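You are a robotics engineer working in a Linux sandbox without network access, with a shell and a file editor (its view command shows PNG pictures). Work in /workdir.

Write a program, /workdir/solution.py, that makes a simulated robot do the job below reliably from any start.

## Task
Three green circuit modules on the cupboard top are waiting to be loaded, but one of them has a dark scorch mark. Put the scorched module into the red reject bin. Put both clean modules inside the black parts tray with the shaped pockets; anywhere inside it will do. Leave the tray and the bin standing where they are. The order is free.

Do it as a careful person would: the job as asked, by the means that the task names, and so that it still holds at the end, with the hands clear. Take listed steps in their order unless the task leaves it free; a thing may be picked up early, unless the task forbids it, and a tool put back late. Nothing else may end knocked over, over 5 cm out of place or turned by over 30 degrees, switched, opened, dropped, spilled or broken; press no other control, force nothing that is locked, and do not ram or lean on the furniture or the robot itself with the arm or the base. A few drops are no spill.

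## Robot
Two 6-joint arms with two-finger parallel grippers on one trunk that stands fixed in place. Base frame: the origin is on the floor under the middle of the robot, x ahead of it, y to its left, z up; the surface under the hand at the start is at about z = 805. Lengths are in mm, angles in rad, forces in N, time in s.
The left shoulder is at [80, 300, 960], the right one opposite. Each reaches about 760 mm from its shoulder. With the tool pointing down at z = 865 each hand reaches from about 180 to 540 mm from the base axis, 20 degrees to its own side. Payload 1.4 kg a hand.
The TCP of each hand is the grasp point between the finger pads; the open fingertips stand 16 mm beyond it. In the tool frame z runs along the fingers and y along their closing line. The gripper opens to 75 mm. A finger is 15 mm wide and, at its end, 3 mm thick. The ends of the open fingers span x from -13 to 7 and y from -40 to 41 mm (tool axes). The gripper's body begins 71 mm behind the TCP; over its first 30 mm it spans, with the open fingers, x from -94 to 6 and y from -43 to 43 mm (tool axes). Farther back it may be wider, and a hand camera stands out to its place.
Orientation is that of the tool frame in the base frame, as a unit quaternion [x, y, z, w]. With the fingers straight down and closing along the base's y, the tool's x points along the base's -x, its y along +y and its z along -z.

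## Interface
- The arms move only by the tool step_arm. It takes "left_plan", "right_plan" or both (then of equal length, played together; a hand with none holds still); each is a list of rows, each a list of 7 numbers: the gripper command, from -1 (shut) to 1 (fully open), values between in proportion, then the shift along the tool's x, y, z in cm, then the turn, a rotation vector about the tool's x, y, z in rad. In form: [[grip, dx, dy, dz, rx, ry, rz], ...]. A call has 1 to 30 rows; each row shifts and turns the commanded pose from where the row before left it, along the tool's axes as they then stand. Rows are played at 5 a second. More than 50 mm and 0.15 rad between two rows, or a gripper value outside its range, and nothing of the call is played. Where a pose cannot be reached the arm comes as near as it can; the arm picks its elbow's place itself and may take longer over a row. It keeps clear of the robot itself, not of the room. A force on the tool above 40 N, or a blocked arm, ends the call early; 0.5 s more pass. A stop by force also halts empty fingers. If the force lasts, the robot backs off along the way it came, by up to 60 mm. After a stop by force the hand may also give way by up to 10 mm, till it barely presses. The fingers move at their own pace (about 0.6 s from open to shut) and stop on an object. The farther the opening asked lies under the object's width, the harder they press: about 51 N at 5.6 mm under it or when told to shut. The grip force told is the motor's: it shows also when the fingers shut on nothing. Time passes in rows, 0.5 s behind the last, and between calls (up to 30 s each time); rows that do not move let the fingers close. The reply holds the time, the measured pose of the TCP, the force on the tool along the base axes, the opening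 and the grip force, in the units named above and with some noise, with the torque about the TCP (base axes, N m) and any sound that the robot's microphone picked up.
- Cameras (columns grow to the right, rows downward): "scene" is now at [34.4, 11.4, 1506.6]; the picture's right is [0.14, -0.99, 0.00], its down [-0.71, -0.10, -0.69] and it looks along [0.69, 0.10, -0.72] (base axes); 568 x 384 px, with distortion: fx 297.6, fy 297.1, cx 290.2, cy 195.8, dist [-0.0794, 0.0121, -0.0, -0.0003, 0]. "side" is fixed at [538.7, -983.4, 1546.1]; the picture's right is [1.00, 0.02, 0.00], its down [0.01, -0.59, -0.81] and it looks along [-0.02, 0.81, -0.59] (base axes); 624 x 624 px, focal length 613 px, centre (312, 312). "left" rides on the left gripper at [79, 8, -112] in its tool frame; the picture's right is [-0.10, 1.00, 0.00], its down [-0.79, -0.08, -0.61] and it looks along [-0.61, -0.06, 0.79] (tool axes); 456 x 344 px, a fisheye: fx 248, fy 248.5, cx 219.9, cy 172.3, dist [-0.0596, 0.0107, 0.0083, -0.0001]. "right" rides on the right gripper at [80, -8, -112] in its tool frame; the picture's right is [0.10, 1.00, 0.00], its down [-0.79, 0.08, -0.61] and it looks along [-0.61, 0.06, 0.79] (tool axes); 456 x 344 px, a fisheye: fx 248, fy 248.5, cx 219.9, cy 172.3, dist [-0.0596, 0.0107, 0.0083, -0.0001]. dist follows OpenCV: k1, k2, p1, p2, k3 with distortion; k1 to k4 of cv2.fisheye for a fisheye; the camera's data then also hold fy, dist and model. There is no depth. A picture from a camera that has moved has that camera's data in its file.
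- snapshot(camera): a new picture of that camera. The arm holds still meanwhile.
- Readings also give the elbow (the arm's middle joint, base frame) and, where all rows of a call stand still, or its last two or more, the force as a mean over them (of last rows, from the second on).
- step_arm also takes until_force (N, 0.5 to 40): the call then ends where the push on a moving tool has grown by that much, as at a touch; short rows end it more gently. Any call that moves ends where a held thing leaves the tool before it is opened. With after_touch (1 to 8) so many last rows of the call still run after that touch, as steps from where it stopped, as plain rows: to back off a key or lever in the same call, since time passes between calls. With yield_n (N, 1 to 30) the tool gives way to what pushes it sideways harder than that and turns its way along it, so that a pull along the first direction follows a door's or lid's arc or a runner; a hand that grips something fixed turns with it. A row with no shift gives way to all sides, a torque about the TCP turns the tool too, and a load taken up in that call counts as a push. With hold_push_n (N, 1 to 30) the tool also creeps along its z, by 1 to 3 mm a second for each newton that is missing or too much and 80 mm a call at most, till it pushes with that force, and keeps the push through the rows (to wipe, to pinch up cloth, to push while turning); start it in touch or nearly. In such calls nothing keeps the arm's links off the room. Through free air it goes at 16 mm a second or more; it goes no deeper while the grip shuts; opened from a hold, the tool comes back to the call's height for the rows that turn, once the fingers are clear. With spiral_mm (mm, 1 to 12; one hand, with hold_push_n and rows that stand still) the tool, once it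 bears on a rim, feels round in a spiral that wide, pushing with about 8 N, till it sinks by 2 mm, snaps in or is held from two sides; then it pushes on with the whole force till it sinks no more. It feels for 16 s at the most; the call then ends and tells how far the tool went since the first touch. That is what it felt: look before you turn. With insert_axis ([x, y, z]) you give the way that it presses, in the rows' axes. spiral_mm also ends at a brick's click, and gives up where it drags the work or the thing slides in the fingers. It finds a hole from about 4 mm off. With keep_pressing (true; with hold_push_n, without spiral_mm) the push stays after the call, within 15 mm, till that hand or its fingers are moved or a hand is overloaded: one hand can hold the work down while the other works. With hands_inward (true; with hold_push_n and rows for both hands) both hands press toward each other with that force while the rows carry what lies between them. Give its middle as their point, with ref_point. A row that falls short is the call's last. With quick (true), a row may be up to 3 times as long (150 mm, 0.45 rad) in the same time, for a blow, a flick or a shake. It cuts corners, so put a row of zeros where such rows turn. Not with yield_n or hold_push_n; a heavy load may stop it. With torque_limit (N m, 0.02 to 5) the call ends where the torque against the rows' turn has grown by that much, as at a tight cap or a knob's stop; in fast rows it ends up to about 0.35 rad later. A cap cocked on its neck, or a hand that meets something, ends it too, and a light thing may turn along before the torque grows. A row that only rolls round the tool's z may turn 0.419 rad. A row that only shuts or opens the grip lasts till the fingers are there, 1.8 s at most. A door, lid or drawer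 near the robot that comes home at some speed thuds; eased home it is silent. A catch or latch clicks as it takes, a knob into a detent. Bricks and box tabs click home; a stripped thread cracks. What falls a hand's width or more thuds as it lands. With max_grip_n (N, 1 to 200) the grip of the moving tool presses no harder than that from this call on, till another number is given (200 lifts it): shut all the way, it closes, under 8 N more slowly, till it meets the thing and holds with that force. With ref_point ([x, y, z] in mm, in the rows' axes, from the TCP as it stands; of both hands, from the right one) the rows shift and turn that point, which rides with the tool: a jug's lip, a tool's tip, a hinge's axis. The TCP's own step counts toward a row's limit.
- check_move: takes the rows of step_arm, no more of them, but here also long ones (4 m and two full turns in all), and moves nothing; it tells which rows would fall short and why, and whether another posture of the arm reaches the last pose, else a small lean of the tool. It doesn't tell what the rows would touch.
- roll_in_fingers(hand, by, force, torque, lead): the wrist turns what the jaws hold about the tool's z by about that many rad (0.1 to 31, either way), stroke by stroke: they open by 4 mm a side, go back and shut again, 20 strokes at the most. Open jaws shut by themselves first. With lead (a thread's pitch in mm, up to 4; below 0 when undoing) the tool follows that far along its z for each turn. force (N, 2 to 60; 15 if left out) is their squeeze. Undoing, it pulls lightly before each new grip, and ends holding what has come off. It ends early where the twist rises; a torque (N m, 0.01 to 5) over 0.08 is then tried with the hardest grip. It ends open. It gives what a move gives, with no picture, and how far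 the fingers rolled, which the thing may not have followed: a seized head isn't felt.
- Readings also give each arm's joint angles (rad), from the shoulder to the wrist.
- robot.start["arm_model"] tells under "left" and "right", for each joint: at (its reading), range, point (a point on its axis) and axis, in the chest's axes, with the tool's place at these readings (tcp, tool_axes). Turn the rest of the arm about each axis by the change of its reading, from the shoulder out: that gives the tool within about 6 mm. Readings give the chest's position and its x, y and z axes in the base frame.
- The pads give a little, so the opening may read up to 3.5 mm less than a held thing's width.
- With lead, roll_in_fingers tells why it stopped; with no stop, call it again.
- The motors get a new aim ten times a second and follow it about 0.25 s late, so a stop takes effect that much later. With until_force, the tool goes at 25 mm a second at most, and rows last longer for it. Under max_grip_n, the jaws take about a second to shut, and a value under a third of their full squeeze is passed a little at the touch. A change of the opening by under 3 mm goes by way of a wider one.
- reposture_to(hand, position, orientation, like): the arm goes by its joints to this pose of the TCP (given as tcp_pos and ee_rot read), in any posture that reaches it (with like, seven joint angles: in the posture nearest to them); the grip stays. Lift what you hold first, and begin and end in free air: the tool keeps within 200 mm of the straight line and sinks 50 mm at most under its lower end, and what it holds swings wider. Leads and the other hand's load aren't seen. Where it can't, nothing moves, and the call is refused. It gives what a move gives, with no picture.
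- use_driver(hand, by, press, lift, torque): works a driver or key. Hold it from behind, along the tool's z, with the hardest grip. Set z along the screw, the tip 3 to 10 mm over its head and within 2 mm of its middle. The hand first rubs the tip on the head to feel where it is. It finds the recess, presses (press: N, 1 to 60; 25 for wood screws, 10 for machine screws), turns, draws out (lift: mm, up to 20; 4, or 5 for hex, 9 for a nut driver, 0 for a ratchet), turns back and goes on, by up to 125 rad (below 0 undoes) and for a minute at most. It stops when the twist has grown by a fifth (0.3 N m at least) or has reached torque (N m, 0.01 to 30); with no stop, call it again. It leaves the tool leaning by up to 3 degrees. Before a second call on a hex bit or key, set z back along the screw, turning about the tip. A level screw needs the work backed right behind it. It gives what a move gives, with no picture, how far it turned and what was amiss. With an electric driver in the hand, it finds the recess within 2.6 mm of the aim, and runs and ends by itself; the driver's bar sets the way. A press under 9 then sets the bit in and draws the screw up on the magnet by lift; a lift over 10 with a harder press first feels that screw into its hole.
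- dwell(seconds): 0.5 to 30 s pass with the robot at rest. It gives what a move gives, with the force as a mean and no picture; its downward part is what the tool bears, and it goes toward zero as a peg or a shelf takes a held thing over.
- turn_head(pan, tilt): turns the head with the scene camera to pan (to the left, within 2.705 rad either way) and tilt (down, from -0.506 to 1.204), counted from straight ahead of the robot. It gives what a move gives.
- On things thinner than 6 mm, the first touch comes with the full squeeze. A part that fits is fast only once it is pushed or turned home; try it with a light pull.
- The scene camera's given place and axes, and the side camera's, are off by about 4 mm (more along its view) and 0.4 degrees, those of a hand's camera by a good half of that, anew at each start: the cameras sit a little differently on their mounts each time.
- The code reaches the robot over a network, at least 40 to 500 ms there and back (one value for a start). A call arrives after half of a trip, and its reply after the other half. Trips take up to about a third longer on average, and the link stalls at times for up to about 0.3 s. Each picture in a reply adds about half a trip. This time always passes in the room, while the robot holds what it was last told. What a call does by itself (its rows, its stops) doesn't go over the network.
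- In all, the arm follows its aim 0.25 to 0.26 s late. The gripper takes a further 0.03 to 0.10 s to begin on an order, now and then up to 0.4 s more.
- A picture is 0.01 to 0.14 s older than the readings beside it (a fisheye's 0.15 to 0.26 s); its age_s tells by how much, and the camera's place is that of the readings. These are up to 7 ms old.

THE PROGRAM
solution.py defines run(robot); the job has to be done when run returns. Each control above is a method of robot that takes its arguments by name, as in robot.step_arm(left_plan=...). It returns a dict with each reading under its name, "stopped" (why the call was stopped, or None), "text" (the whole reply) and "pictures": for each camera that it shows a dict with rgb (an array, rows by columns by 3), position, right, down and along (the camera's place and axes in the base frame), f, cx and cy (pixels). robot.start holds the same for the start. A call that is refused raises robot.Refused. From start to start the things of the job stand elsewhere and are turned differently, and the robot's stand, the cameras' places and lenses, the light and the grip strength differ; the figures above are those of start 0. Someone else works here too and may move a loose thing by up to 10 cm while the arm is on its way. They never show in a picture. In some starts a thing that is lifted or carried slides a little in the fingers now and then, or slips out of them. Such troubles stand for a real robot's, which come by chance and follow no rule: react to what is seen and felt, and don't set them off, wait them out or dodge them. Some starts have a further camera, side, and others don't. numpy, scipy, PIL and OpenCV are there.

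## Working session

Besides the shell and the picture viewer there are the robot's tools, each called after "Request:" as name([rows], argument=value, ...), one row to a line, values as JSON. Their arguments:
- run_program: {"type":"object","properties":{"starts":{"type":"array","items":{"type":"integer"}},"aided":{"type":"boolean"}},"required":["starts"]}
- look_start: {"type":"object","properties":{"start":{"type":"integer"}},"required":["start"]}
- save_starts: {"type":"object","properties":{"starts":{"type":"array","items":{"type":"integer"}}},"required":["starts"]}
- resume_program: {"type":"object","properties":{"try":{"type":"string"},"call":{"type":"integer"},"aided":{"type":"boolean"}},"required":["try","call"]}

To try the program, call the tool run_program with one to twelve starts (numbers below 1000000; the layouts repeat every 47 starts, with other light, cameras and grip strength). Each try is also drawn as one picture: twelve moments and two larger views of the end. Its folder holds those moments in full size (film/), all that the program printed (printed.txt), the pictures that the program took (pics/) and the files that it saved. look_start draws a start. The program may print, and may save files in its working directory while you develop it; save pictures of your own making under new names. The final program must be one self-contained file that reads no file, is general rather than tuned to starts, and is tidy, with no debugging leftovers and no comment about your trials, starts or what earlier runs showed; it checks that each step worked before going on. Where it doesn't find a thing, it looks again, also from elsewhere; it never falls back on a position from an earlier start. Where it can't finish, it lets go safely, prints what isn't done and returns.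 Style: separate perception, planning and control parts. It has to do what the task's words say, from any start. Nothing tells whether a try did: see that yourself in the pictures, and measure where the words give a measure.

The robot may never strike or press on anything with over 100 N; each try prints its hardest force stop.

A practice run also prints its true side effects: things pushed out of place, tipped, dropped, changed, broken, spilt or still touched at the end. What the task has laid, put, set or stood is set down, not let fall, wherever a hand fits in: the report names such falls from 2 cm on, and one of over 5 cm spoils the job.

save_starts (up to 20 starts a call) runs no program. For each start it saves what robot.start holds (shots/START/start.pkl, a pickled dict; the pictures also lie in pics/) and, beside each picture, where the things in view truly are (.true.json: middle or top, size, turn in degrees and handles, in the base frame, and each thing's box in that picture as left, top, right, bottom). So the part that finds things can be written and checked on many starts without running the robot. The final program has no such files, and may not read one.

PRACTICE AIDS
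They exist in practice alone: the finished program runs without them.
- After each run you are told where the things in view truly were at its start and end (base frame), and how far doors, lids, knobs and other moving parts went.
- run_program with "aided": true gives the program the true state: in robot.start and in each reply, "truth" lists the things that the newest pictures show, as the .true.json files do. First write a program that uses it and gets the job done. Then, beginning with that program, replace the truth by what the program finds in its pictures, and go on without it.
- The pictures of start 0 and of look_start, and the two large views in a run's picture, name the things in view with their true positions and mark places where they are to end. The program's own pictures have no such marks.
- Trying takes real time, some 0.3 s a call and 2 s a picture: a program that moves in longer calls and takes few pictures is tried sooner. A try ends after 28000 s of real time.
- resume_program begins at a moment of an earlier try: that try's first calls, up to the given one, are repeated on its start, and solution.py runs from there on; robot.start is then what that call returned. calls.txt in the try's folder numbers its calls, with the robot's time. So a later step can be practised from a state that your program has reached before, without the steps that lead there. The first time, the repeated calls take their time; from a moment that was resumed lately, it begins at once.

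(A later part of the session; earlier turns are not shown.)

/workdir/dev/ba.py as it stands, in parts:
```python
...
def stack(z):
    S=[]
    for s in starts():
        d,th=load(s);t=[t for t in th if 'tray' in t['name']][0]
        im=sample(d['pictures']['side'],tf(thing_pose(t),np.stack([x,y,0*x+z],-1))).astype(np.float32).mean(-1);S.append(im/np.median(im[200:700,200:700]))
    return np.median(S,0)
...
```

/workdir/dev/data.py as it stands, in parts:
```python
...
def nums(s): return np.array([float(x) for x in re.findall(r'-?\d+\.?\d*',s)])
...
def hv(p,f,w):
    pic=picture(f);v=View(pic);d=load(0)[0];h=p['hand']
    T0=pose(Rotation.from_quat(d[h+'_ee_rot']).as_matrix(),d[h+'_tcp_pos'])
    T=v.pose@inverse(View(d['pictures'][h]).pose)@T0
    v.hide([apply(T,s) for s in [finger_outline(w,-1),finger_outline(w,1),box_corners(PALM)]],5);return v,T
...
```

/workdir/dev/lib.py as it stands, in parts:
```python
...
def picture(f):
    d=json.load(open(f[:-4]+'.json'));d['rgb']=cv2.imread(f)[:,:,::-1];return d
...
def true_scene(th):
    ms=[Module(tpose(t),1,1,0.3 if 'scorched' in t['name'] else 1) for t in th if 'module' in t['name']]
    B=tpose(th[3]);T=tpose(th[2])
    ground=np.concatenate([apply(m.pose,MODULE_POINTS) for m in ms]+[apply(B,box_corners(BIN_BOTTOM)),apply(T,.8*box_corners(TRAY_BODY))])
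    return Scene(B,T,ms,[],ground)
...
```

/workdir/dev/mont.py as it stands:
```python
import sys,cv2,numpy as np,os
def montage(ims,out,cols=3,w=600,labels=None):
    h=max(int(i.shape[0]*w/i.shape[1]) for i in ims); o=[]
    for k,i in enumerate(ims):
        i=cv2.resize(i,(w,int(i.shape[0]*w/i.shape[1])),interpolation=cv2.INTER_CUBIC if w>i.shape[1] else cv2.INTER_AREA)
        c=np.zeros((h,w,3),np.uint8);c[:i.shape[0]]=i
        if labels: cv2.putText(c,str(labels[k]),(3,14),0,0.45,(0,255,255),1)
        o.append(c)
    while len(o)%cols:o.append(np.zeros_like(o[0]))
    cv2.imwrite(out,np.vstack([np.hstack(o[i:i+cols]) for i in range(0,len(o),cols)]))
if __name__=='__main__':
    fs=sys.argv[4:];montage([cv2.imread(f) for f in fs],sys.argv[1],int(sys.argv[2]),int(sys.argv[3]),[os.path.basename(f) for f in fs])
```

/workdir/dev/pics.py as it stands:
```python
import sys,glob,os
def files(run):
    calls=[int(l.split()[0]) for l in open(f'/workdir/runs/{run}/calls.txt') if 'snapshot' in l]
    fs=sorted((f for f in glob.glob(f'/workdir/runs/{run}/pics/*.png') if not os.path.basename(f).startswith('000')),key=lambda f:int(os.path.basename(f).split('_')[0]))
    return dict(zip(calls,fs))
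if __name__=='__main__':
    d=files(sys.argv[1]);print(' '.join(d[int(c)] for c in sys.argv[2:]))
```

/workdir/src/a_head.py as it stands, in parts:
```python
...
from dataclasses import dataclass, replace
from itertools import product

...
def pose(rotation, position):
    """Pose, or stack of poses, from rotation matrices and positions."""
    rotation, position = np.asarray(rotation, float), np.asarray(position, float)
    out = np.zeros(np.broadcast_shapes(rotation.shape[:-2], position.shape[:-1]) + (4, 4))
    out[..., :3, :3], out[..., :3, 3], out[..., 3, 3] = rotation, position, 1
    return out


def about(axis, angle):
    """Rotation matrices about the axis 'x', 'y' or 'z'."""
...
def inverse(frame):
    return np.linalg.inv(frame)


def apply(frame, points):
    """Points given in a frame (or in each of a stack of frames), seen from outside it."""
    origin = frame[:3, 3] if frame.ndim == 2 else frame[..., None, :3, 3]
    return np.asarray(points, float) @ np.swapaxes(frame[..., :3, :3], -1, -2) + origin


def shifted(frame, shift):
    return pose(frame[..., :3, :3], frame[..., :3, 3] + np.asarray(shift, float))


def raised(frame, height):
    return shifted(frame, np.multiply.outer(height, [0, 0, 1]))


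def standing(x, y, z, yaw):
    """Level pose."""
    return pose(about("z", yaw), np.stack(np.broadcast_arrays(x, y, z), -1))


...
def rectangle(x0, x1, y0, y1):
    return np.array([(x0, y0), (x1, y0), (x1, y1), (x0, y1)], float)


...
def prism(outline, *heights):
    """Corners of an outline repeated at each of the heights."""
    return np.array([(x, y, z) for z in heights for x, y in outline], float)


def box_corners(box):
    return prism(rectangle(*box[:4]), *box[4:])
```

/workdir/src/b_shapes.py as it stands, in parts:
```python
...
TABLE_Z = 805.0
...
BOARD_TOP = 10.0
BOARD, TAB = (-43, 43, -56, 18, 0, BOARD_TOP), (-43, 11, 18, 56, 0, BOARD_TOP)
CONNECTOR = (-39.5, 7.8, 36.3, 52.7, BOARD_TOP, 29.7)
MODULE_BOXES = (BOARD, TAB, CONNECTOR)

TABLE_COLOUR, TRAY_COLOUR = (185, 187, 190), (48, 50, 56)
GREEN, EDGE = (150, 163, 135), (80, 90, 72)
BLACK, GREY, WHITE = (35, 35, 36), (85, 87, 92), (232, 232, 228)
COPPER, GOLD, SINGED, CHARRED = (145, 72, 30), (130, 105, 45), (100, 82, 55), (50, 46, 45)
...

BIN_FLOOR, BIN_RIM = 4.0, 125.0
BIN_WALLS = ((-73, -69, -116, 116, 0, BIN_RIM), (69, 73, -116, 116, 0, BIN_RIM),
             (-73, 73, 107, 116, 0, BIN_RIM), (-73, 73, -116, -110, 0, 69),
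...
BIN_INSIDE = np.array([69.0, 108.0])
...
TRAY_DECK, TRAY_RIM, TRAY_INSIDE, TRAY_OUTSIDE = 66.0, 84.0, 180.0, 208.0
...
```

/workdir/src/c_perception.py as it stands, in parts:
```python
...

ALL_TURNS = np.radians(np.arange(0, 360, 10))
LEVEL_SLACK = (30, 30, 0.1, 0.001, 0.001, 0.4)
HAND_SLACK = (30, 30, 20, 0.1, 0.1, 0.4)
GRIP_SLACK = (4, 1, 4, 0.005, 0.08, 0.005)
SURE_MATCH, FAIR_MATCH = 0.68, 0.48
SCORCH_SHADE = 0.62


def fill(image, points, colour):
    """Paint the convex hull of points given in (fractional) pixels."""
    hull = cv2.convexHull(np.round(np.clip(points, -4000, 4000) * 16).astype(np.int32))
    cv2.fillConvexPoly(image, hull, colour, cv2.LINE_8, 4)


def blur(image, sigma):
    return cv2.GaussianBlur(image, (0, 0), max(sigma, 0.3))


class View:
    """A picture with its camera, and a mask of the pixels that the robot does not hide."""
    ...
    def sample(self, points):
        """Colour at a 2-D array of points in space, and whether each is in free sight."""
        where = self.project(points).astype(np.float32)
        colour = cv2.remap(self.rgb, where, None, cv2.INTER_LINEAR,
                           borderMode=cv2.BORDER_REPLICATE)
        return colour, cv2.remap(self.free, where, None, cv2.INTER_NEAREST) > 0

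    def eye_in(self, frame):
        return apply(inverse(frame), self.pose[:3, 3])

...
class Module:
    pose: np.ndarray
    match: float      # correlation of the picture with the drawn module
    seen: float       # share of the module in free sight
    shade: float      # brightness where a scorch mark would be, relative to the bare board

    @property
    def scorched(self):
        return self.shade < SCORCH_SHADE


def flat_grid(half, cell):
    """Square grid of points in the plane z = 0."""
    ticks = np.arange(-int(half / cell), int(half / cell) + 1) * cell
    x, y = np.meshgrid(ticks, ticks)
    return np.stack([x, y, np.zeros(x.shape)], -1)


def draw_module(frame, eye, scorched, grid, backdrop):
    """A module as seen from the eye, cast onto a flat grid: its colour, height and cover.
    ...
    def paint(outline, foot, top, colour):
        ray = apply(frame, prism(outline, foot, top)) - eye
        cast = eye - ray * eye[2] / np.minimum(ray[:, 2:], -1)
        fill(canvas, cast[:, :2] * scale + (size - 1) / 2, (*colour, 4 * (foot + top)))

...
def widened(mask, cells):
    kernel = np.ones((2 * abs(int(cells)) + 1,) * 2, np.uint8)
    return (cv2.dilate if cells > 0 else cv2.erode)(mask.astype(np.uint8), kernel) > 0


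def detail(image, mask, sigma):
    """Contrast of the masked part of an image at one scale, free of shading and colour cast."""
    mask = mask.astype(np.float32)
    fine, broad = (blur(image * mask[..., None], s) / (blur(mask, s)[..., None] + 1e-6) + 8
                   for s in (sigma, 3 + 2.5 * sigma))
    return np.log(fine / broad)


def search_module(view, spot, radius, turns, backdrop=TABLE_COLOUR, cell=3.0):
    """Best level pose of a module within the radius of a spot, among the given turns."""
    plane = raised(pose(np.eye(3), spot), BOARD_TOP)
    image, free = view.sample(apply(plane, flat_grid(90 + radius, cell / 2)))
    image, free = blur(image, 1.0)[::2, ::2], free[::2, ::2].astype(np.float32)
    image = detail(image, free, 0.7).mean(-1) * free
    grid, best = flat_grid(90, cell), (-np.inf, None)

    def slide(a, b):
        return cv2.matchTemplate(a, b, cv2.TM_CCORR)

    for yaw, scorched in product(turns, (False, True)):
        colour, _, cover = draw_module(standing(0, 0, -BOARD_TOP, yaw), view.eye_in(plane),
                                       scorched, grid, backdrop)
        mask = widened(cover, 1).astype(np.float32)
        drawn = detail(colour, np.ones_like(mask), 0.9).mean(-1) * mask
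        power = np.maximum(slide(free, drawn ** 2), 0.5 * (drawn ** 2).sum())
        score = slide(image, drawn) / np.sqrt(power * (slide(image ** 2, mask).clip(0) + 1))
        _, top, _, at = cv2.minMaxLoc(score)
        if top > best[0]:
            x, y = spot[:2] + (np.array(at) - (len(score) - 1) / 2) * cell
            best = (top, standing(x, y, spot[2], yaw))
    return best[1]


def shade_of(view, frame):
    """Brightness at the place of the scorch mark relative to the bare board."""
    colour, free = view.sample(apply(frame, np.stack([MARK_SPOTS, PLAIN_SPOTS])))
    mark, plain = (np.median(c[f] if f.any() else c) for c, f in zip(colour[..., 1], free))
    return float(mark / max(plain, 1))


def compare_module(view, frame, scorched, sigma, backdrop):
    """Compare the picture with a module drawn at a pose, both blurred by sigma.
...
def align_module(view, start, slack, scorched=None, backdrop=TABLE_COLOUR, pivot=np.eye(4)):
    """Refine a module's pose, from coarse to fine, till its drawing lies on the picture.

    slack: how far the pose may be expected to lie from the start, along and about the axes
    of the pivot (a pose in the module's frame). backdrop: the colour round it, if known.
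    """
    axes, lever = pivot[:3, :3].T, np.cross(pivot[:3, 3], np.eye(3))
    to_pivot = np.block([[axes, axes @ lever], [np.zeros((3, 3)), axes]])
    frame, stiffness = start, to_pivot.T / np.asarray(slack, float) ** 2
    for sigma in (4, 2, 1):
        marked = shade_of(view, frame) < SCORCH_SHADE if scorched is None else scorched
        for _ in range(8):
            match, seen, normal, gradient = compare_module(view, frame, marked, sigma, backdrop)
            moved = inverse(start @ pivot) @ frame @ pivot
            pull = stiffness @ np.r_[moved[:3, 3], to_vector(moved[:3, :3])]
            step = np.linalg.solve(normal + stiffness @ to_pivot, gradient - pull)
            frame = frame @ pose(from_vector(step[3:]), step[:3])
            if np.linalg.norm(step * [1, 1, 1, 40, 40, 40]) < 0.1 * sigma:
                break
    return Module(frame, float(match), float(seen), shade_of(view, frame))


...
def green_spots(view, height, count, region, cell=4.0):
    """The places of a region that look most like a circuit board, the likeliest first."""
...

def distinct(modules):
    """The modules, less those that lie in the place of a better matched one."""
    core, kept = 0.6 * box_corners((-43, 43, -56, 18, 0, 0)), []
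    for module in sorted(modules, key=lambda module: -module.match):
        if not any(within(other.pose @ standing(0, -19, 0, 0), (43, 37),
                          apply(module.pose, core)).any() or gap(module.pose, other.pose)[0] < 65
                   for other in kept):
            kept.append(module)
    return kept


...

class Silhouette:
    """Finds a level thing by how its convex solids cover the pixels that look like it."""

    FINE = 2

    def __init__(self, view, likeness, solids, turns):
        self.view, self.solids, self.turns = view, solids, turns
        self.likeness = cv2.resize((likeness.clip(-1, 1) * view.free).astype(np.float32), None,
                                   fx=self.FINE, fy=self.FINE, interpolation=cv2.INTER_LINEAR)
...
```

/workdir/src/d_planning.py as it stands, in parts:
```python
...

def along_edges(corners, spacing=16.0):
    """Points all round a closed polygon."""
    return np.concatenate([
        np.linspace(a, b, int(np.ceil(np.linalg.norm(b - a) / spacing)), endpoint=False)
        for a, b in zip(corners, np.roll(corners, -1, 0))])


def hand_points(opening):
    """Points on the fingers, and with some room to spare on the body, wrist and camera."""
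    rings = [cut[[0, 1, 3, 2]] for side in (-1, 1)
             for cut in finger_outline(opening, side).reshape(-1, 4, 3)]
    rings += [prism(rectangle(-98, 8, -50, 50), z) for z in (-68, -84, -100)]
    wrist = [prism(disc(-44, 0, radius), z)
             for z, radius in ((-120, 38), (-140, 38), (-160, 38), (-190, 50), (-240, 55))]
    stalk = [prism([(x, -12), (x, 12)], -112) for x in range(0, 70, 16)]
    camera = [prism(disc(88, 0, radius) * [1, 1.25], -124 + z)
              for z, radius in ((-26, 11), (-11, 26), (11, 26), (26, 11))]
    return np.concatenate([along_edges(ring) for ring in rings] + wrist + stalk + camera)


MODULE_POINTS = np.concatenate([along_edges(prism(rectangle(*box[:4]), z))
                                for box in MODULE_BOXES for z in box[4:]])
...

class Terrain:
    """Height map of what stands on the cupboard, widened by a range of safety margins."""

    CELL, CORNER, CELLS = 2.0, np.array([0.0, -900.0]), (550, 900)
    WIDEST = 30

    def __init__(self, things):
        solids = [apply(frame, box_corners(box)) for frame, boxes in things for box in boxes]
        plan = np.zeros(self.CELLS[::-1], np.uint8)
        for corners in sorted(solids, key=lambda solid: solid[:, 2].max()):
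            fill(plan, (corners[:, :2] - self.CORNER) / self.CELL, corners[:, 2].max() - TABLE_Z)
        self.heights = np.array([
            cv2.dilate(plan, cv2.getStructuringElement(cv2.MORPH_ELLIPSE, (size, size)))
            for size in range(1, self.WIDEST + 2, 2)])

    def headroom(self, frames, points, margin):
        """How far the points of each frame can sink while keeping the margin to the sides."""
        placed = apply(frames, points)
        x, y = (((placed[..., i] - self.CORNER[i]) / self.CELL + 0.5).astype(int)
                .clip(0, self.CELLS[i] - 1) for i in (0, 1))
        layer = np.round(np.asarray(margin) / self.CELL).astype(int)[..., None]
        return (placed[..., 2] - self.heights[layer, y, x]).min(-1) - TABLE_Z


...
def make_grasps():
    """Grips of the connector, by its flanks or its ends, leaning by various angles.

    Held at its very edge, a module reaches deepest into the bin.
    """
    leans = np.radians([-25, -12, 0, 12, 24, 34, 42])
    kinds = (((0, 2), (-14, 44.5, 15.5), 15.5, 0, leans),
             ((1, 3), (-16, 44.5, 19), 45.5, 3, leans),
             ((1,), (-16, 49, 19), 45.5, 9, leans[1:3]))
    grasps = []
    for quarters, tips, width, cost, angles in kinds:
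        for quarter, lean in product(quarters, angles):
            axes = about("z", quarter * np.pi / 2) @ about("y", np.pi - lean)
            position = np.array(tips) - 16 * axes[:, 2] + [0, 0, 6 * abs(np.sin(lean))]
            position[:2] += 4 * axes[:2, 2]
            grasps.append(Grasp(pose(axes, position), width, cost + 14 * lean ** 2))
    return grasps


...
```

```bash
cd /workdir/runs && grep -B3 -A6 "w 1[89]\.\|w 4[89]\." 007_start0/log.txt | cut -c1-170 | head -40; sed -n 128,160p 011_start19/log.txt | cut -c1-150; cd ..; python3 dev/mont.py view/a.png 2 700 $(python3 dev/pics.py 011_start19 117 119)
```

```text
[81]     move 1 [ 414.9 -112.4  833.7] lag [ 0.9 -0.3  4. ] F [-5.1, 4.6, 0.3] w 46.1
[81]   settle err [-0.5  0.1 -1.8] ang 0.6 lead [-1.5  0.4 -5.8] res 10
[82]     move 2 [ 415.7 -111.7  833.4] lag [1.7 0.4 3.7] F [-7.8, 8.0, 0.3] w 15.7
[83]     move 2 [ 412.1 -108.5  849.7] lag [-1.9  3.6 -5. ] F [6.1, -7.8, -0.1] w 18.8
[84]   align m0.86 s0.96 [ -1.1   2.4 -14.5  -0.8   0.5   0.3]
[84] hold slid 14.597658422039476 w 18.8
[85] TROUBLE in follow the left arm stopped: stopped in row 8 (left hand): the held thing left the tool; the commanded pose is now the measured one
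[86]     move 2 [ 411.4 -106.8  933.1] lag [ 0.4  2.  -3.3] F [0.5, -0.6, -0.1] w 46.1
[87]     move 3 [ 410.2 -106.3  964.3] lag [  0.2   1.4 -12.8] F [3.8, -4.4, 1.4] w 46.1
[88]     move 27 [ 196.   518.6 1074.1] lag [3.1 2.8 3.9] F [3.0, 1.9, 3.0] w 46.1
[91] SURVEY bin [ 694.  -428.6  805.   -21.9] tray [ 629.5  216.9  805.  -172.9]
[91]    wait [444.4 -88.2 805.  106.5] m0.92 s1.00 sh0.98
[106] sight shift [-10.6 -10.1   3. ] skew [-0.5 -3.2  0.3]
[107]     move 4 [521.5 -48.9 866.4] lag [0.6 1.7 5.3] F [-7.7, 7.6, 0.8] w 45.6
[108]   align m0.88 s1.00 [-0.9 -1.7 -0.5 -0.1 -0.  -0.3]
[108] sight shift [-9.9 -8.7  3.6] skew [-0.7 -3.2  0.1]
[109]     move 3 [523.  -52.1 843.6] lag [ 2.5 -0.4  9.6] F [0.9, 0.4, 2.5] w 45.6
[110]     move 1 [522.1 -51.7 836.1] lag [ 3.3 -1.1  7.3] F [-3.2, 3.1, 1.3] w 45.6
[110]   settle err [ 1.2 -1.  -1. ] ang 0.8 lead [-2.1  0.1 -8.3] res 16
[111]   align m0.86 s0.92 [-0.8  0.5  0.5  0.2  0.   0.3]
[111] sight shift [-8.9 -9.   2.9] skew [-0.4 -3.3  0.2]
[112]     move 1 [523.1 -51.9 835.5] lag [ 5. -2.  6.] F [6.2, -4.1, 2.3] w 45.6
[113]     move 1 [522.9 -51.8 835.4] lag [ 6.6 -2.9  4.7] F [7.6, -4.0, 2.2] w 45.6
[114]     move 1 [522.6 -51.5 835.3] lag [ 7.8 -3.5  3.2] F [7.4, -5.7, 1.7] w 45.6
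[114]   settle err [ 1.7 -0.8 -1.8] ang 1.7 lead [-6.2  2.7 -5. ] res 21
[115]     move 2 [519.7 -50.6 833.4] lag [ 4.9 -2.6  1.3] F [0.9, 0.2, -0.3] w 15.7
[116]     move 3 [510.9 -43.6 859.4] lag [ -3.9   4.4 -14.7] F [-8.1, 7.1, -2.8] w 15.7
[117]   align m0.77 s0.86 [ 0.9 -0.6  3.4  0.4  0.8  0.1]
[117] hold slid 3.3884554637980653 w 15.7
[118]     move 28 [612.4 374.  928.2] lag [-2.7  0.8 -5.9] F [11.0, 0.8, 1.5] w 15.3
[119]   align m0.05 s0.87 [-0.3 -0.  -0.3  0.   0.4 -0. ]
[119] TROUBLE in check_hold the module is not in the fingers as it should be
[120]     move 2 [607.4 372.6 918.8] lag [ -7.7  -0.6 -15.3] F [4.5, 1.0, 0.7] w 45.2
[121]     move 3 [600.7 371.9 935.3] lag [ 1.8  0.6 -7. ] F [6.2, 0.8, 0.1] w 45.2
[122]     move 3 [598.1 370.4 980.2] lag [-0.1 -0.8 -2. ] F [-2.5, -0.1, -1.7] w 45.2
[123]     move 18 [ 191.2  506.4 1072.9] lag [2.6 1.2 1.1] F [-0.9, -1.1, -1.4] w 45.2
[126] SURVEY bin [ 802.5 -376.4  805.  -169.3] tray [582.8 280.3 805.   45.4]
[126]    load [627.1 331.8 871.    7.2] m0.80 s1.00 sh1.00
[126]    load [ 522.   292.7  871.  -177.8] m0.79 s1.00 sh1.01
```

View /workdir/view/a.png

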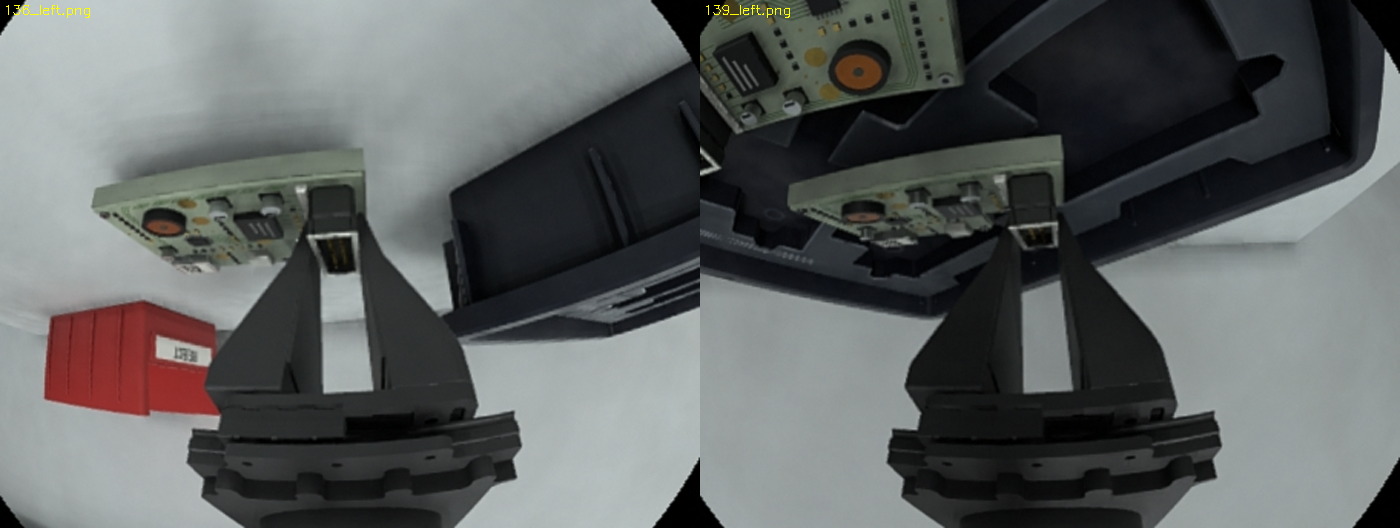

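```bash
cd /workdir && python3 - <<'E'
import re
def sub(path, old, new):
    s=open(path).read(); assert s.count(old)==1,(path,old,s.count(old)); open(path,'w').write(s.replace(old,new))
def between(path,a,b,new):
    s=open(path).read(); i=s.index(a); j=s.index(b,i) if b else len(s); open(path,'w').write(s[:i]+new+s[j:])
open('dev/ed.py','w').write('''def sub(path, old, new):
    s=open(path).read(); assert s.count(old)==1,(path,old,s.count(old)); open(path,'w').write(s.replace(old,new))
def between(path,a,b,new):
    s=open(path).read(); i=s.index(a); j=s.index(b,i) if b else len(s); open(path,'w').write(s[:i]+new+s[j:])
A,B,C,D,E,F=['/workdir/src/'+n+'.py' for n in 'a_head b_shapes c_perception d_planning e_control f_job'.split()]
''')
C='src/c_perception.py'
sub('src/a_head.py','from itertools import product','from itertools import chain, product')
sub('src/b_shapes.py','''
BIN_FLOOR, BIN_RIM''','''INNER_SPOTS = prism([(-30, -43), (30, -43), (30, 5), (-30, 5), (0, -19), (-28, 43), (-4, 43)],
                    BOARD_TOP)

BIN_FLOOR, BIN_RIM''')
sub(C,'''HAND_SLACK = (30, 30, 20, 0.1, 0.1, 0.4)
''','''TIPPED_SLACK = (30, 30, 4, 0.1, 0.1, 0.4)
HAND_SLACK = (30, 30, 20, 0.05, 0.05, 0.4)
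''')
sub(C,'SURE_MATCH, FAIR_MATCH = 0.68, 0.48','SURE_MATCH, FAIR_MATCH, FAINT_MATCH = 0.7, 0.55, 0.3')
sub(C,'''    shade: float      # brightness where a scorch mark would be, relative to the bare board

    @property
    def scorched(self):
        return self.shade < SCORCH_SHADE
''','''    shade: float      # brightness where a scorch mark would be, relative to the bare board
    scorched: bool

    @property
    def on_table(self):
        """Whether it lies flat on the cupboard top."""
        return np.abs(apply(self.pose, INNER_SPOTS)[:, 2] - TABLE_Z - BOARD_TOP).max() < 2
''')
sub(C,'''    frame, stiffness = start, to_pivot.T / np.asarray(slack, float) ** 2
    for sigma in (4, 2, 1):
''','''    frame = start
    for sigma, tilt in ((4, 0.1), (2, 0.6), (1, 1)):     # only fine detail tells the tilt
        stiffness = to_pivot.T / np.multiply(slack, (1, 1, 1, tilt, tilt, 1)) ** 2
''')
sub(C,'float(seen), shade_of(view, frame))','float(seen), shade_of(view, frame), marked)')
between(C,'def distinct(','class Silhouette','''def cast(frame, eye, points, height):
    """Where the lines of sight to the points cross a height, as x and y in a frame."""
    eye, points = apply(inverse(frame), eye), apply(inverse(frame), points)
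    return (eye + (points - eye) * (height - eye[2]) / (points - eye)[..., 2:])[..., :2]


def distinct(modules, eye):
    """The best matched modules, three at most, less those in the place of a better one."""
    def covers(a, b):
        x, y = cast(a.pose, eye, apply(b.pose, INNER_SPOTS), BOARD_TOP).T
        return any(((x0 < x) & (x < x1) & (y0 < y) & (y < y1)).any()
                   for x0, x1, y0, y1, _, _ in (BOARD, TAB))

    kept = []
    for module in sorted(modules, key=lambda module: -module.match):
        if not any(covers(other, module) for other in kept):
            kept.append(module)
    return kept[:3]


def find_modules(view, tray):
    """The modules that lie face up on the cupboard top or on the tray."""
    def over_tray(points):
        return np.abs(cast(tray, view.pose[:3, 3], points, TRAY_RIM)).max(-1) < TRAY_OUTSIDE

    found = []
    for spot in green_spots(view, TABLE_Z, 6, lambda points: ~over_tray(points)):
        module = align_module(view, search_module(view, spot, 42, ALL_TURNS), LEVEL_SLACK)
        found += [module] * (module.match > SURE_MATCH and module.seen > 0.6)
    for spot in green_spots(view, TABLE_Z + TRAY_DECK, 4, over_tray):
        start = search_module(view, spot, 42, ALL_TURNS, TRAY_COLOUR)
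        module = align_module(view, start, TIPPED_SLACK, backdrop=TRAY_COLOUR)
        found += [module] * (module.match > FAIR_MATCH and module.seen > 0.6)
    return distinct(found, view.pose[:3, 3])


def label(modules):
    """Only one of the three modules is scorched: the darkest."""
    darkest = min(modules, key=lambda module: module.shade, default=None)
    return [replace(module, scorched=module is darkest
                    and (len(modules) == 3 or module.shade < SCORCH_SHADE)) for module in modules]


def find_in_fingers(view, tool, held, scorched):
    """A module that was held at a pose in the tool frame, and may have slid or swung since."""
    def fit(start):
        eye = view.eye_in(tool @ start)
        edge_on = eye[2] < 0.42 * np.linalg.norm(eye)
        slack = np.multiply(GRIP_SLACK, 0.05 if edge_on else 1)
        return align_module(view, tool @ start, slack, scorched, None, inverse(start))

    module = fit(held)
    if module.match > SURE_MATCH:
        return module
    starts = [pose(about("y", turn), (x, 0, 10 + z)) @ shifted(held, (0, 0, -10))
              for x, z, turn in product((-10, -5, 0, 5, 10), (-4, 0, 4, 8), (-0.25, 0, 0.25))]
    starts.sort(key=lambda start: -compare_module(view, tool @ start, scorched, 2, None)[0])
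    other = max(map(fit, starts[:3]), key=lambda module: module.match)
    return other if other.match > module.match + 0.08 else module


def bin_content(view, frame, cell=4.0):
    """The area (mm^2) that is seen to be covered by something inside the bin."""
    x, y = np.meshgrid(*(np.arange(6 - half, half - 6, cell) for half in BIN_INSIDE))
    points = apply(frame, np.stack([x, y, np.full(x.shape, 30)], -1))
    colour, free = view.sample(points)
    through_top = (np.abs(cast(frame, view.pose[:3, 3], points, BIN_RIM)) < BIN_INSIDE).all(-1)
    return (free & through_top & (colour[..., 1] > 0.6 * colour[..., 0])).sum() * cell ** 2


''')
sub(C,'''        cast = eye - ray * eye[2] / np.minimum(ray[:, 2:], -1)
        fill(canvas, cast[:, :2]''','''        shadow = eye - ray * eye[2] / np.minimum(ray[:, 2:], -1)
        fill(canvas, shadow[:, :2]''')
D='src/d_planning.py'
sub(D,'(-14, 44.5, 15.5)','(-14, 44.5, 14.5)')
sub(D,'(-16, 44.5, 19)','(-16, 44.5, 18)')
sub(D,'(-16, 49, 19)','(-16, 49, 18)')
sub('dev/lib.py',"0.3 if 'scorched' in t['name'] else 1)","0.3 if 'scorched' in t['name'] else 1,'scorched' in t['name'])")
E
cat dev/x4.py | head -30; cat dev/x5.py; ls runs/012_start16/pics; grep -n "PIC\|LOOK" runs/012_start16/log.txt
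```

```text
def run(robot):
    L,R=Arm(robot,'left'),Arm(robot,'right')
    th=sorted(robot.start['truth'],key=lambda t:(t['name'],t['centre'][0]))
    for A in (L,R): A.follow(line(A.aim,raised(A.aim,100)));jmove(A,A.kinematics.rest_pose())
    robot.turn_head(pan=0.,tilt=0.9);robot.snapshot(camera='scene')
    k=R.kinematics
    # drag
    M=tpose(th[1]);b=k.bearing(M[:3,3]);Rr=about('z',b)@about('y',np.pi-0.95)@about('z',-1.57)
    tip=apply(M,[0,-10,12]);T=pose(Rr,tip-16*Rr[:,2]);R.opening=0
    jmove(R,raised(T,170));jmove(R,raised(T,45));locate(R,M);R.settle(raised(T,6))
    T=raised(R.aim,-25);R.follow(line(R.aim,T,5));print('press',six(inverse(T)@R.tool),R.reading['right_contact_force']);R.look()
    for i in range(2):
        R.follow(line(R.aim,shifted(R.aim,-25*np.array([np.cos(b),np.sin(b),0])),8));print(R.tool[:3,3],R.reading['right_contact_force'],truth(robot,M[:3,3]))
    R.look();R.follow(line(R.aim,raised(R.aim,90)))
    # tab grasp
    M=tpose(th[4]);g=min((g for g in GRASPS if g.width>30 and k.reserve(M@g.tool)>5 and g.tool[1,0]<0),key=lambda g:g.cost)
    H=pick(R,M,g)
    for p,t in (((480,-330,1050),0.9),((720,-420,1060),1.4),((790,-420,950),1.3),((560,-400,940),1.25)):
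        T=pose(about('z',k.bearing(np.array(p)))@about('y',np.pi-t),p);print('res',k.reserve(T));jmove(R,T);H=inhand(R,H);P=R.tool@H
        c=apply(P,[0,0,15]);print('err',six(inverse(T)@R.tool),'pred',c,np.degrees(np.arccos(P[2,2])),apply(P,MODULE_POINTS)[:,2].min(),truth(robot,c))
    low=apply(R.tool@H,MODULE_POINTS)[:,2].min()
    R.settle(raised(R.tool,805+3-low));print(truth(robot,c));R.set_opening(75);print(R.reading['text'][-200:]);print(truth(robot,c));R.follow(line(R.aim,raised(R.aim,90)))
    # pinch
    k=L.kinematics;M=tpose(th[0]);g=min((g for g in GRASPS if g.width<30 and k.reserve(M@g.tool)>5),key=lambda g:g.cost-k.reserve(M@g.tool)/100)
    jmove(L,raised(M@g.tool,140));H=pick(L,M,g);print(truth(robot,M[:3,3]));L.settle(M@g.tool);L.set_opening(44);L.follow(line(L.aim,raised(L.aim,90)))
np.set_printoptions(precision=1,suppress=True,linewidth=200)
def tr(robot):
    return [(t['centre'],t['yaw'],t['tilt'],t['foot_top_z']) for t in robot.snapshot(camera='side')['truth'] if 'scorch' in t['name'] or 'bin' in t['name']]
def run(robot):
    R=Arm(robot,'right');R.opening=0
    for i in range(5):
        R.follow(line(R.aim,raised(R.aim,-7),4));print(R.tool[:3,3],R.reading['right_contact_force'],tr(robot)[0])
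    R.look();R.set_opening(75);print(R.reading['text'][-150:],tr(robot));R.look()
    R.lift(60);R.look();R.lift(60);R.look();R.lift(60);R.look()
000_left.json
000_left.png
000_right.json
000_right.png
000_scene.json
000_scene.png
000_side.json
000_side.png
010_scene.json
010_scene.png
013_right.json
013_right.png
015_right.json
015_right.png
021_right.json
021_right.png
024_right.json
024_right.png
028_right.json
028_right.png
029_scene.json
029_scene.png
030_scene.json
030_scene.png
031_scene.json
031_scene.png
032_side.json
032_side.png
033_scene.json
033_scene.png
034_side.json
034_side.png
047_scene.json
047_scene.png
048_side.json
048_side.png
058_left.json
058_left.png
064_right.json
064_right.png
069_scene.json
069_scene.png
072_right.json
072_right.png
074_right.json
074_right.png
080_right.json
080_right.png
088_scene.json
088_scene.png
090_scene.json
090_scene.png
092_scene.json
092_scene.png
094_scene.json
094_scene.png
098_left.json
098_left.png
48:[46] LOOKOUT 61.13199072975266 [ 507.8 -135.3 1149.3  -83.3  129.6  -81.7]
50:[48] PIC
52:[50] LOOKOUT 13.85934791717703 [ 595.3 -310.4 1021.8  133.   -84.1   44.6]
54:[52] PIC
```

```bash
cd /workdir/dev && cat t5.py t7.py; cat > t12.py <<'E'
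from data import *
import time
B=standing(637.9,-321.9,805,np.radians(23.1))
for f,h in (('058_left','left'),('064_right','right'),('072_right','right'),('080_right','right')):
    v,T=hv({'hand':h},f'/workdir/runs/012_start16/pics/{f}.png',75);print(f,bin_content(v,B))
for r in sorted(os.listdir('/workdir/runs')):
    if r[:3] not in('011','012') and r not in ('009_start2','009_start6'): continue
    F=files(r)
    for l in open(f'/workdir/runs/{r}/log.txt'):
        if 'SURVEY' in l:
            x=nums(l);v=View(picture(F[int(x[0])]));B=standing(*x[1:4],np.radians(x[4]));T=standing(*x[5:8],np.radians(x[8]));t=time.time()
            ms=label(find_modules(v,T))
            print(r,int(x[0]),'bin',bin_content(v,B),*[f"| {'S' if m.scorched else 'c'} {m.pose[:3,3].round()} t{np.degrees(np.arccos(min(1,m.pose[2,2]))):.0f} {m.match:.2f} {int(m.on_table)}" for m in ms],'%.1f'%(time.time()-t))
E
python3 t12.py
```

```text
import lib
from lib import *
from pics import files
import re,sys
w=np.array([.1,.2,.3]);p=np.array([3.,5,7]);assert np.allclose(np.cross(p,np.eye(3))@w,np.cross(w,p))
data=[]
for run in sorted(glob.glob('/workdir/runs/009*')):
    name=run.split('/')[-1];st=int(name.split('start')[1]);F=files(name)
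    for l in open(run+'/log.txt'):
        if 'PLAN Transfer' in l: hand=l.split()[3];sc=l.split()[4]=='S';gn=re.search(r'\$\d+ (\S+)',l)[1]
        if 'hold slid' in l:
            c=int(l[1:l.index(']')]);v,T=handview(picture(F[c]),hand,float(l.split()[-1]),st);g=[g for g in GRASPS if gname(g)==gn][0];data.append((st,c,gn,v,T,g,sc))
for st,c,gn,v,T,g,sc in data:
    o=f'{st} {c:3d} {gn:10s}'
    for e in ((80,90,72),(115,128,104),(140,152,125)):
        lib.EDGE=e;m=align_module(v,T@inverse(g.tool),GRIP_SLACK,sc,None,g.tool);d=six(inverse(T)@m.pose@g.tool)
        o+=f' | m{m.match:.2f} {d[0]:5.1f} {d[1]:5.1f} {d[2]:5.1f} r{d[4]:5.1f}'
    print(o)
from lib import *
from pics import files
F=files('011_start14');ims=[]
for c in F:
    if 'scene' in F[c] and (33<c<41 or c>162):
        v=View(picture(F[c]));tray=standing(629,377,805,0)
        for sp in green_spots(v,871,4,lambda p:within(tray,TRAY_INSIDE,p)):
            st=search_module(v,sp,42,ALL_TURNS,TRAY_COLOUR)
            o=[align_module(v,st,sl,backdrop=TRAY_COLOUR) for sl in (LEVEL_SLACK,(30,30,2,.1,.1,.4))]
            print(c,sp,*[f'{six(m.pose)} {m.match:.2f}' for m in o])
        p=v.project(np.array([540,310,880.])).astype(int);ims.append(cv2.resize(v.rgb[p[1]-40:p[1]+40,p[0]-40:p[0]+40,::-1],None,fx=3,fy=3,interpolation=cv2.INTER_CUBIC))
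cv2.imwrite('/workdir/view/a.png',np.hstack(ims))
058_left 4992.0
064_right 8352.0
072_right 0.0
080_right 0.0
009_start2 8 bin 0.0 | c [535.  21. 805.] t0 0.93 1 | c [354.  29. 805.] t0 0.92 1 | S [ 411. -132.  805.] t0 0.91 1 2.1
009_start2 34 bin 0.0 | c [535.  21. 805.] t0 0.93 1 | S [ 411. -132.  805.] t0 0.91 1 | c [516. 282. 866.] t1 0.87 0 2.2
009_start2 67 bin 448.0 | c [535.  21. 805.] t0 0.93 1 | c [517. 282. 866.] t1 0.87 0 0.9
009_start2 75 bin 432.0 | c [465. -48. 805.] t0 0.93 1 | c [517. 282. 866.] t1 0.87 0 0.8
009_start2 101 bin 448.0 | c [517. 282. 866.] t1 0.87 0 | c [572. 421. 866.] t2 0.84 0 0.9
009_start6 8 bin 0.0 | c [375. 116. 805.] t0 0.92 1 | S [382. -39. 805.] t0 0.90 1 | c [649.  90. 805.] t0 0.89 1 2.0
009_start6 31 bin 0.0 | S [382. -39. 805.] t0 0.91 1 | c [649.  90. 805.] t0 0.88 1 | c [535. 393. 870.] t2 0.87 0 1.9
009_start6 64 bin 2544.0 | c [649.  90. 805.] t0 0.88 1 | c [535. 393. 870.] t2 0.86 0 0.8
009_start6 76 bin 2592.0 | c [505. 146. 805.] t0 0.87 1 | c [535. 393. 870.] t2 0.87 0 1.3
009_start6 100 bin 2576.0 | c [545. 542. 869.] t1 0.88 0 | c [536. 393. 870.] t2 0.86 0 1.4
011_start14 8 bin 0.0 | c [561.  53. 805.] t0 0.92 1 | S [ 425. -122.  805.] t0 0.89 1 | c [389. 106. 805.] t0 0.89 1 1.6
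011_start14 40 bin 0.0 | c [563.  53. 805.] t0 0.91 1 | S [ 426. -122.  805.] t0 0.90 1 | c [545. 319. 868.] t4 0.55 0 2.6
011_start14 57 bin 0.0 | c [562.  53. 805.] t0 0.91 1 | S [468. -75. 805.] t0 0.89 1 2.1
011_start14 96 bin 0.0 | c [562.  53. 805.] t0 0.91 1 | S [460. -65. 805.] t0 0.91 1 2.7
011_start14 131 bin 0.0 | c [562.  53. 805.] t0 0.91 1 | c [545. 318. 868.] t4 0.55 0 1.7
011_start14 164 bin 0.0 | c [571. 299. 872.] t14 0.83 0 1.9
011_start19 8 bin 0.0 | c [ 432. -154.  805.] t0 0.92 1 | c [ 630. -162.  805.] t0 0.90 1 | S [ 365. -385.  805.] t0 0.86 1 1.5
011_start19 47 bin 0.0 | c [ 432. -154.  805.] t0 0.92 1 | c [ 630. -162.  805.] t0 0.90 1 0.8
011_start19 73 bin 0.0 | c [ 630. -162.  805.] t0 0.90 1 | c [526. 295. 865.] t3 0.84 0 0.8
011_start19 103 bin 0.0 | c [540. -96. 805.] t0 0.91 1 | c [526. 295. 865.] t3 0.84 0 0.8
011_start19 126 bin 0.0 | c [527. 295. 865.] t3 0.84 0 | c [631. 333. 866.] t4 0.82 0 0.9
011_start4 8 bin 0.0 | c [ 474. -233.  805.] t0 0.91 1 | c [ 691. -145.  805.] t0 0.91 1 | S [ 451. -399.  805.] t0 0.88 1 1.4
011_start4 17 bin 0.0 | c [ 474. -233.  805.] t0 0.91 1 | c [ 691. -145.  805.] t0 0.90 1 | S [ 451. -399.  805.] t0 0.88 1 1.7
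011_start4 44 bin 0.0 | c [ 474. -233.  805.] t0 0.91 1 | S [ 479. -374.  805.] t0 0.91 1 | c [ 691. -145.  805.] t0 0.90 1 2.3
011_start4 66 bin 0.0 | c [ 474. -233.  805.] t0 0.91 1 | S [ 462. -373.  805.] t0 0.90 1 | c [ 691. -145.  805.] t0 0.90 1 2.3
011_start4 103 bin 288.0 | c [ 474. -233.  805.] t0 0.91 1 | c [ 691. -145.  805.] t0 0.90 1 0.8
011_start4 130 bin 288.0 | c [ 473. -173.  805.] t0 0.92 1 | c [ 691. -145.  805.] t0 0.90 1 0.8
011_start4 158 bin 288.0 | c [ 691. -145.  805.] t0 0.90 1 | c [564. 145. 867.] t1 0.88 0 1.4
011_start4 186 bin 304.0 | c [ 527. -147.  805.] t0 0.92 1 | c [564. 145. 867.] t1 0.88 0 1.3
011_start4 214 bin 272.0 | c [564. 145. 867.] t1 0.88 0 | c [603. 285. 865.] t2 0.85 0 0.8
012_start16 8 bin 0.0 | c [ 386. -183.  805.] t0 0.92 1 | S [ 380. -316.  805.] t0 0.90 1 | c [ 646. -113.  805.] t0 0.88 1 1.5
012_start16 56 bin 2112.0 | c [ 386. -183.  805.] t0 0.92 1 | c [ 646. -113.  805.] t0 0.88 1 0.8
012_start16 78 bin 1824.0 | c [ 647. -114.  805.] t0 0.90 1 2.3
```

```bash
cd /workdir/dev && python3 - <<'E'
from ed import *
sub(B,'''MODULE_BOXES = (BOARD, TAB, CONNECTOR)
''','''MODULE_BOXES = (BOARD, TAB, CONNECTOR)
MODULE_POINTS = np.concatenate([along_edges(prism(rectangle(*box[:4]), z))
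                                for box in MODULE_BOXES for z in box[4:]])
MODULE_MIDDLE = np.array([-4.0, -3.0, 7.0])
''')
between(D,'MODULE_POINTS = np','class Terrain','')
between(D,'def along_edges','def hand_points','')
sub(A,'''    return prism(rectangle(*box[:4]), *box[4:])
''','''    return prism(rectangle(*box[:4]), *box[4:])


def along_edges(corners, spacing=16.0):
    """Points all round a closed polygon."""
    return np.concatenate([
        np.linspace(a, b, int(np.ceil(np.linalg.norm(b - a) / spacing)), endpoint=False)
        for a, b in zip(corners, np.roll(corners, -1, 0))])
''')
sub(C,'''ALL_TURNS = np.radians(np.arange(0, 360, 10))
''','''ALL_TURNS = np.radians(np.arange(0, 360, 10))
LEVEL = about("z", ALL_TURNS)
TIPPED = np.array([about("z", side) @ about("y", tilt) @ about("z", yaw)
                   for tilt, sides in ((0.3, ALL_TURNS[::6]), (0.7, ALL_TURNS[::3]))
                   for side in sides for yaw in np.radians(np.arange(0, 360, 15))])
# How far a pose may lie from where it is expected, along and about its three axes.
''')
between(C,'def search_module','def shade_of','''def search_module(view, spot, radius, attitudes, backdrop=TABLE_COLOUR, cell=3.0):
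    """Best pose of a module that rests within the radius of a spot, in one of the attitudes."""
    plane = raised(pose(np.eye(3), spot), BOARD_TOP)
    image, free = view.sample(apply(plane, flat_grid(90 + radius, cell / 2)))
    image, free = blur(image, 1.0)[::2, ::2], free[::2, ::2].astype(np.float32)
    image = detail(image, free, 0.7).mean(-1) * free
    grid, best = flat_grid(90, cell), (-np.inf, None)

    def sweep(a, b):
        return cv2.matchTemplate(a, b, cv2.TM_CCORR)

    for axes, scorched in product(attitudes, (False, True)):
        frame = pose(axes, -BOARD_TOP * axes[:, 2])
        colour, _, cover = draw_module(frame, view.eye_in(plane), scorched, grid, backdrop)
        mask = widened(cover, 1).astype(np.float32)
        drawn = detail(colour, np.ones_like(mask), 0.9).mean(-1) * mask
        power = np.maximum(sweep(free, drawn ** 2), 0.5 * (drawn ** 2).sum() + 1e-6)
        score = sweep(image, drawn) / np.sqrt(power * (sweep(image ** 2, mask).clip(0) + 1))
        _, top, _, at = cv2.minMaxLoc(score)
        if top > best[0]:
            x, y = (np.array(at) - (len(score) - 1) / 2) * cell
            best = (top, shifted(plane @ frame, (x, y, 0)))
    ray = best[1][:3, 3] - view.pose[:3, 3]
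    return shifted(best[1], ray * (spot[2] - apply(best[1], MODULE_POINTS)[:, 2].min()) / ray[2])


''')
between(C,'def distinct','def label','''def covers(module, eye, points):
    """Whether a module lies on the line of sight to any of the points."""
    x, y = cast(module.pose, eye, points, BOARD_TOP).T
    return any(((x0 < x) & (x < x1) & (y0 < y) & (y < y1)).any()
               for x0, x1, y0, y1, _, _ in (BOARD, TAB))


def distinct(modules, eye):
    """The best matched modules, three at most, less those in the place of a better one."""
    kept = []
    for module in sorted(modules, key=lambda module: -module.match):
        if not any(covers(other, eye, apply(module.pose, INNER_SPOTS)) for other in kept):
            kept.append(module)
    return kept[:3]


def find_modules(view, tray, known, count):
    """The known modules and those that a picture shows on the cupboard top or on the tray.

    Tipped ones are only searched for while fewer than the count have been found.
    """
    eye, found = view.pose[:3, 3], list(known)

    def over_tray(points):
        return np.abs(cast(tray, eye, points, TRAY_RIM)).max(-1) < TRAY_OUTSIDE

    spots = (green_spots(view, TABLE_Z, 6, lambda points: ~over_tray(points))
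             + green_spots(view, TABLE_Z + TRAY_DECK, 4, over_tray))
    for attitudes, spot in product((LEVEL, TIPPED), spots):
        settled = known if attitudes is LEVEL else found
        if len(settled) >= count or any(covers(module, eye, [spot]) for module in settled):
            continue
        backdrop = TABLE_COLOUR if spot[2] == TABLE_Z else TRAY_COLOUR
        slack = LEVEL_SLACK if attitudes is LEVEL and spot[2] == TABLE_Z else TIPPED_SLACK
        start = search_module(view, spot, 42, attitudes, backdrop)
        module = align_module(view, start, slack, backdrop=backdrop)
        if module.match > SURE_MATCH and module.seen > 0.6:
            found = distinct([*found, module], eye)
    return found


''')
sub(C,'''    slack: how far the pose may be expected to lie from the start, along and about the axes
    of the pivot (a pose in the module's frame). backdrop: the colour round it, if known.
''','''    The slack counts in the axes of the pivot, which is a pose in the module's frame.
    The backdrop is the colour round the module, if that is known.
''')
sub('t12.py','find_modules(v,T)','find_modules(v,T,[],3 if "start14" in r or "start16" in r else 2)')
E
python3 t12.py | grep -E "start1[46]"
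```

```text
011_start14 8 bin 0.0 | c [561.  53. 805.] t0 0.92 1 | S [ 425. -122.  805.] t0 0.89 1 | c [389. 106. 805.] t0 0.89 1 1.1
011_start14 40 bin 0.0 | c [563.  53. 805.] t0 0.91 1 | S [ 426. -122.  805.] t0 0.90 1 | c [530. 309. 880.] t12 0.80 0 7.9
011_start14 57 bin 0.0 | c [562.  53. 805.] t0 0.91 1 | S [468. -75. 805.] t0 0.89 1 | c [530. 309. 880.] t12 0.81 0 4.8
011_start14 96 bin 0.0 | c [562.  53. 805.] t0 0.91 1 | S [460. -65. 805.] t0 0.91 1 | c [530. 309. 879.] t12 0.81 0 5.0
011_start14 131 bin 0.0 | c [562.  53. 805.] t0 0.91 1 | c [530. 309. 879.] t12 0.81 0 10.8
011_start14 164 bin 0.0 | c [571. 299. 872.] t14 0.83 0 10.3
012_start16 8 bin 0.0 | c [ 386. -183.  805.] t0 0.92 1 | S [ 380. -316.  805.] t0 0.90 1 | c [ 646. -113.  805.] t0 0.88 1 1.2
012_start16 56 bin 2112.0 | c [ 386. -183.  805.] t0 0.92 1 | c [ 646. -113.  805.] t0 0.88 1 0.6
012_start16 78 bin 1824.0 | c [ 647. -114.  805.] t0 0.90 1 13.9
```

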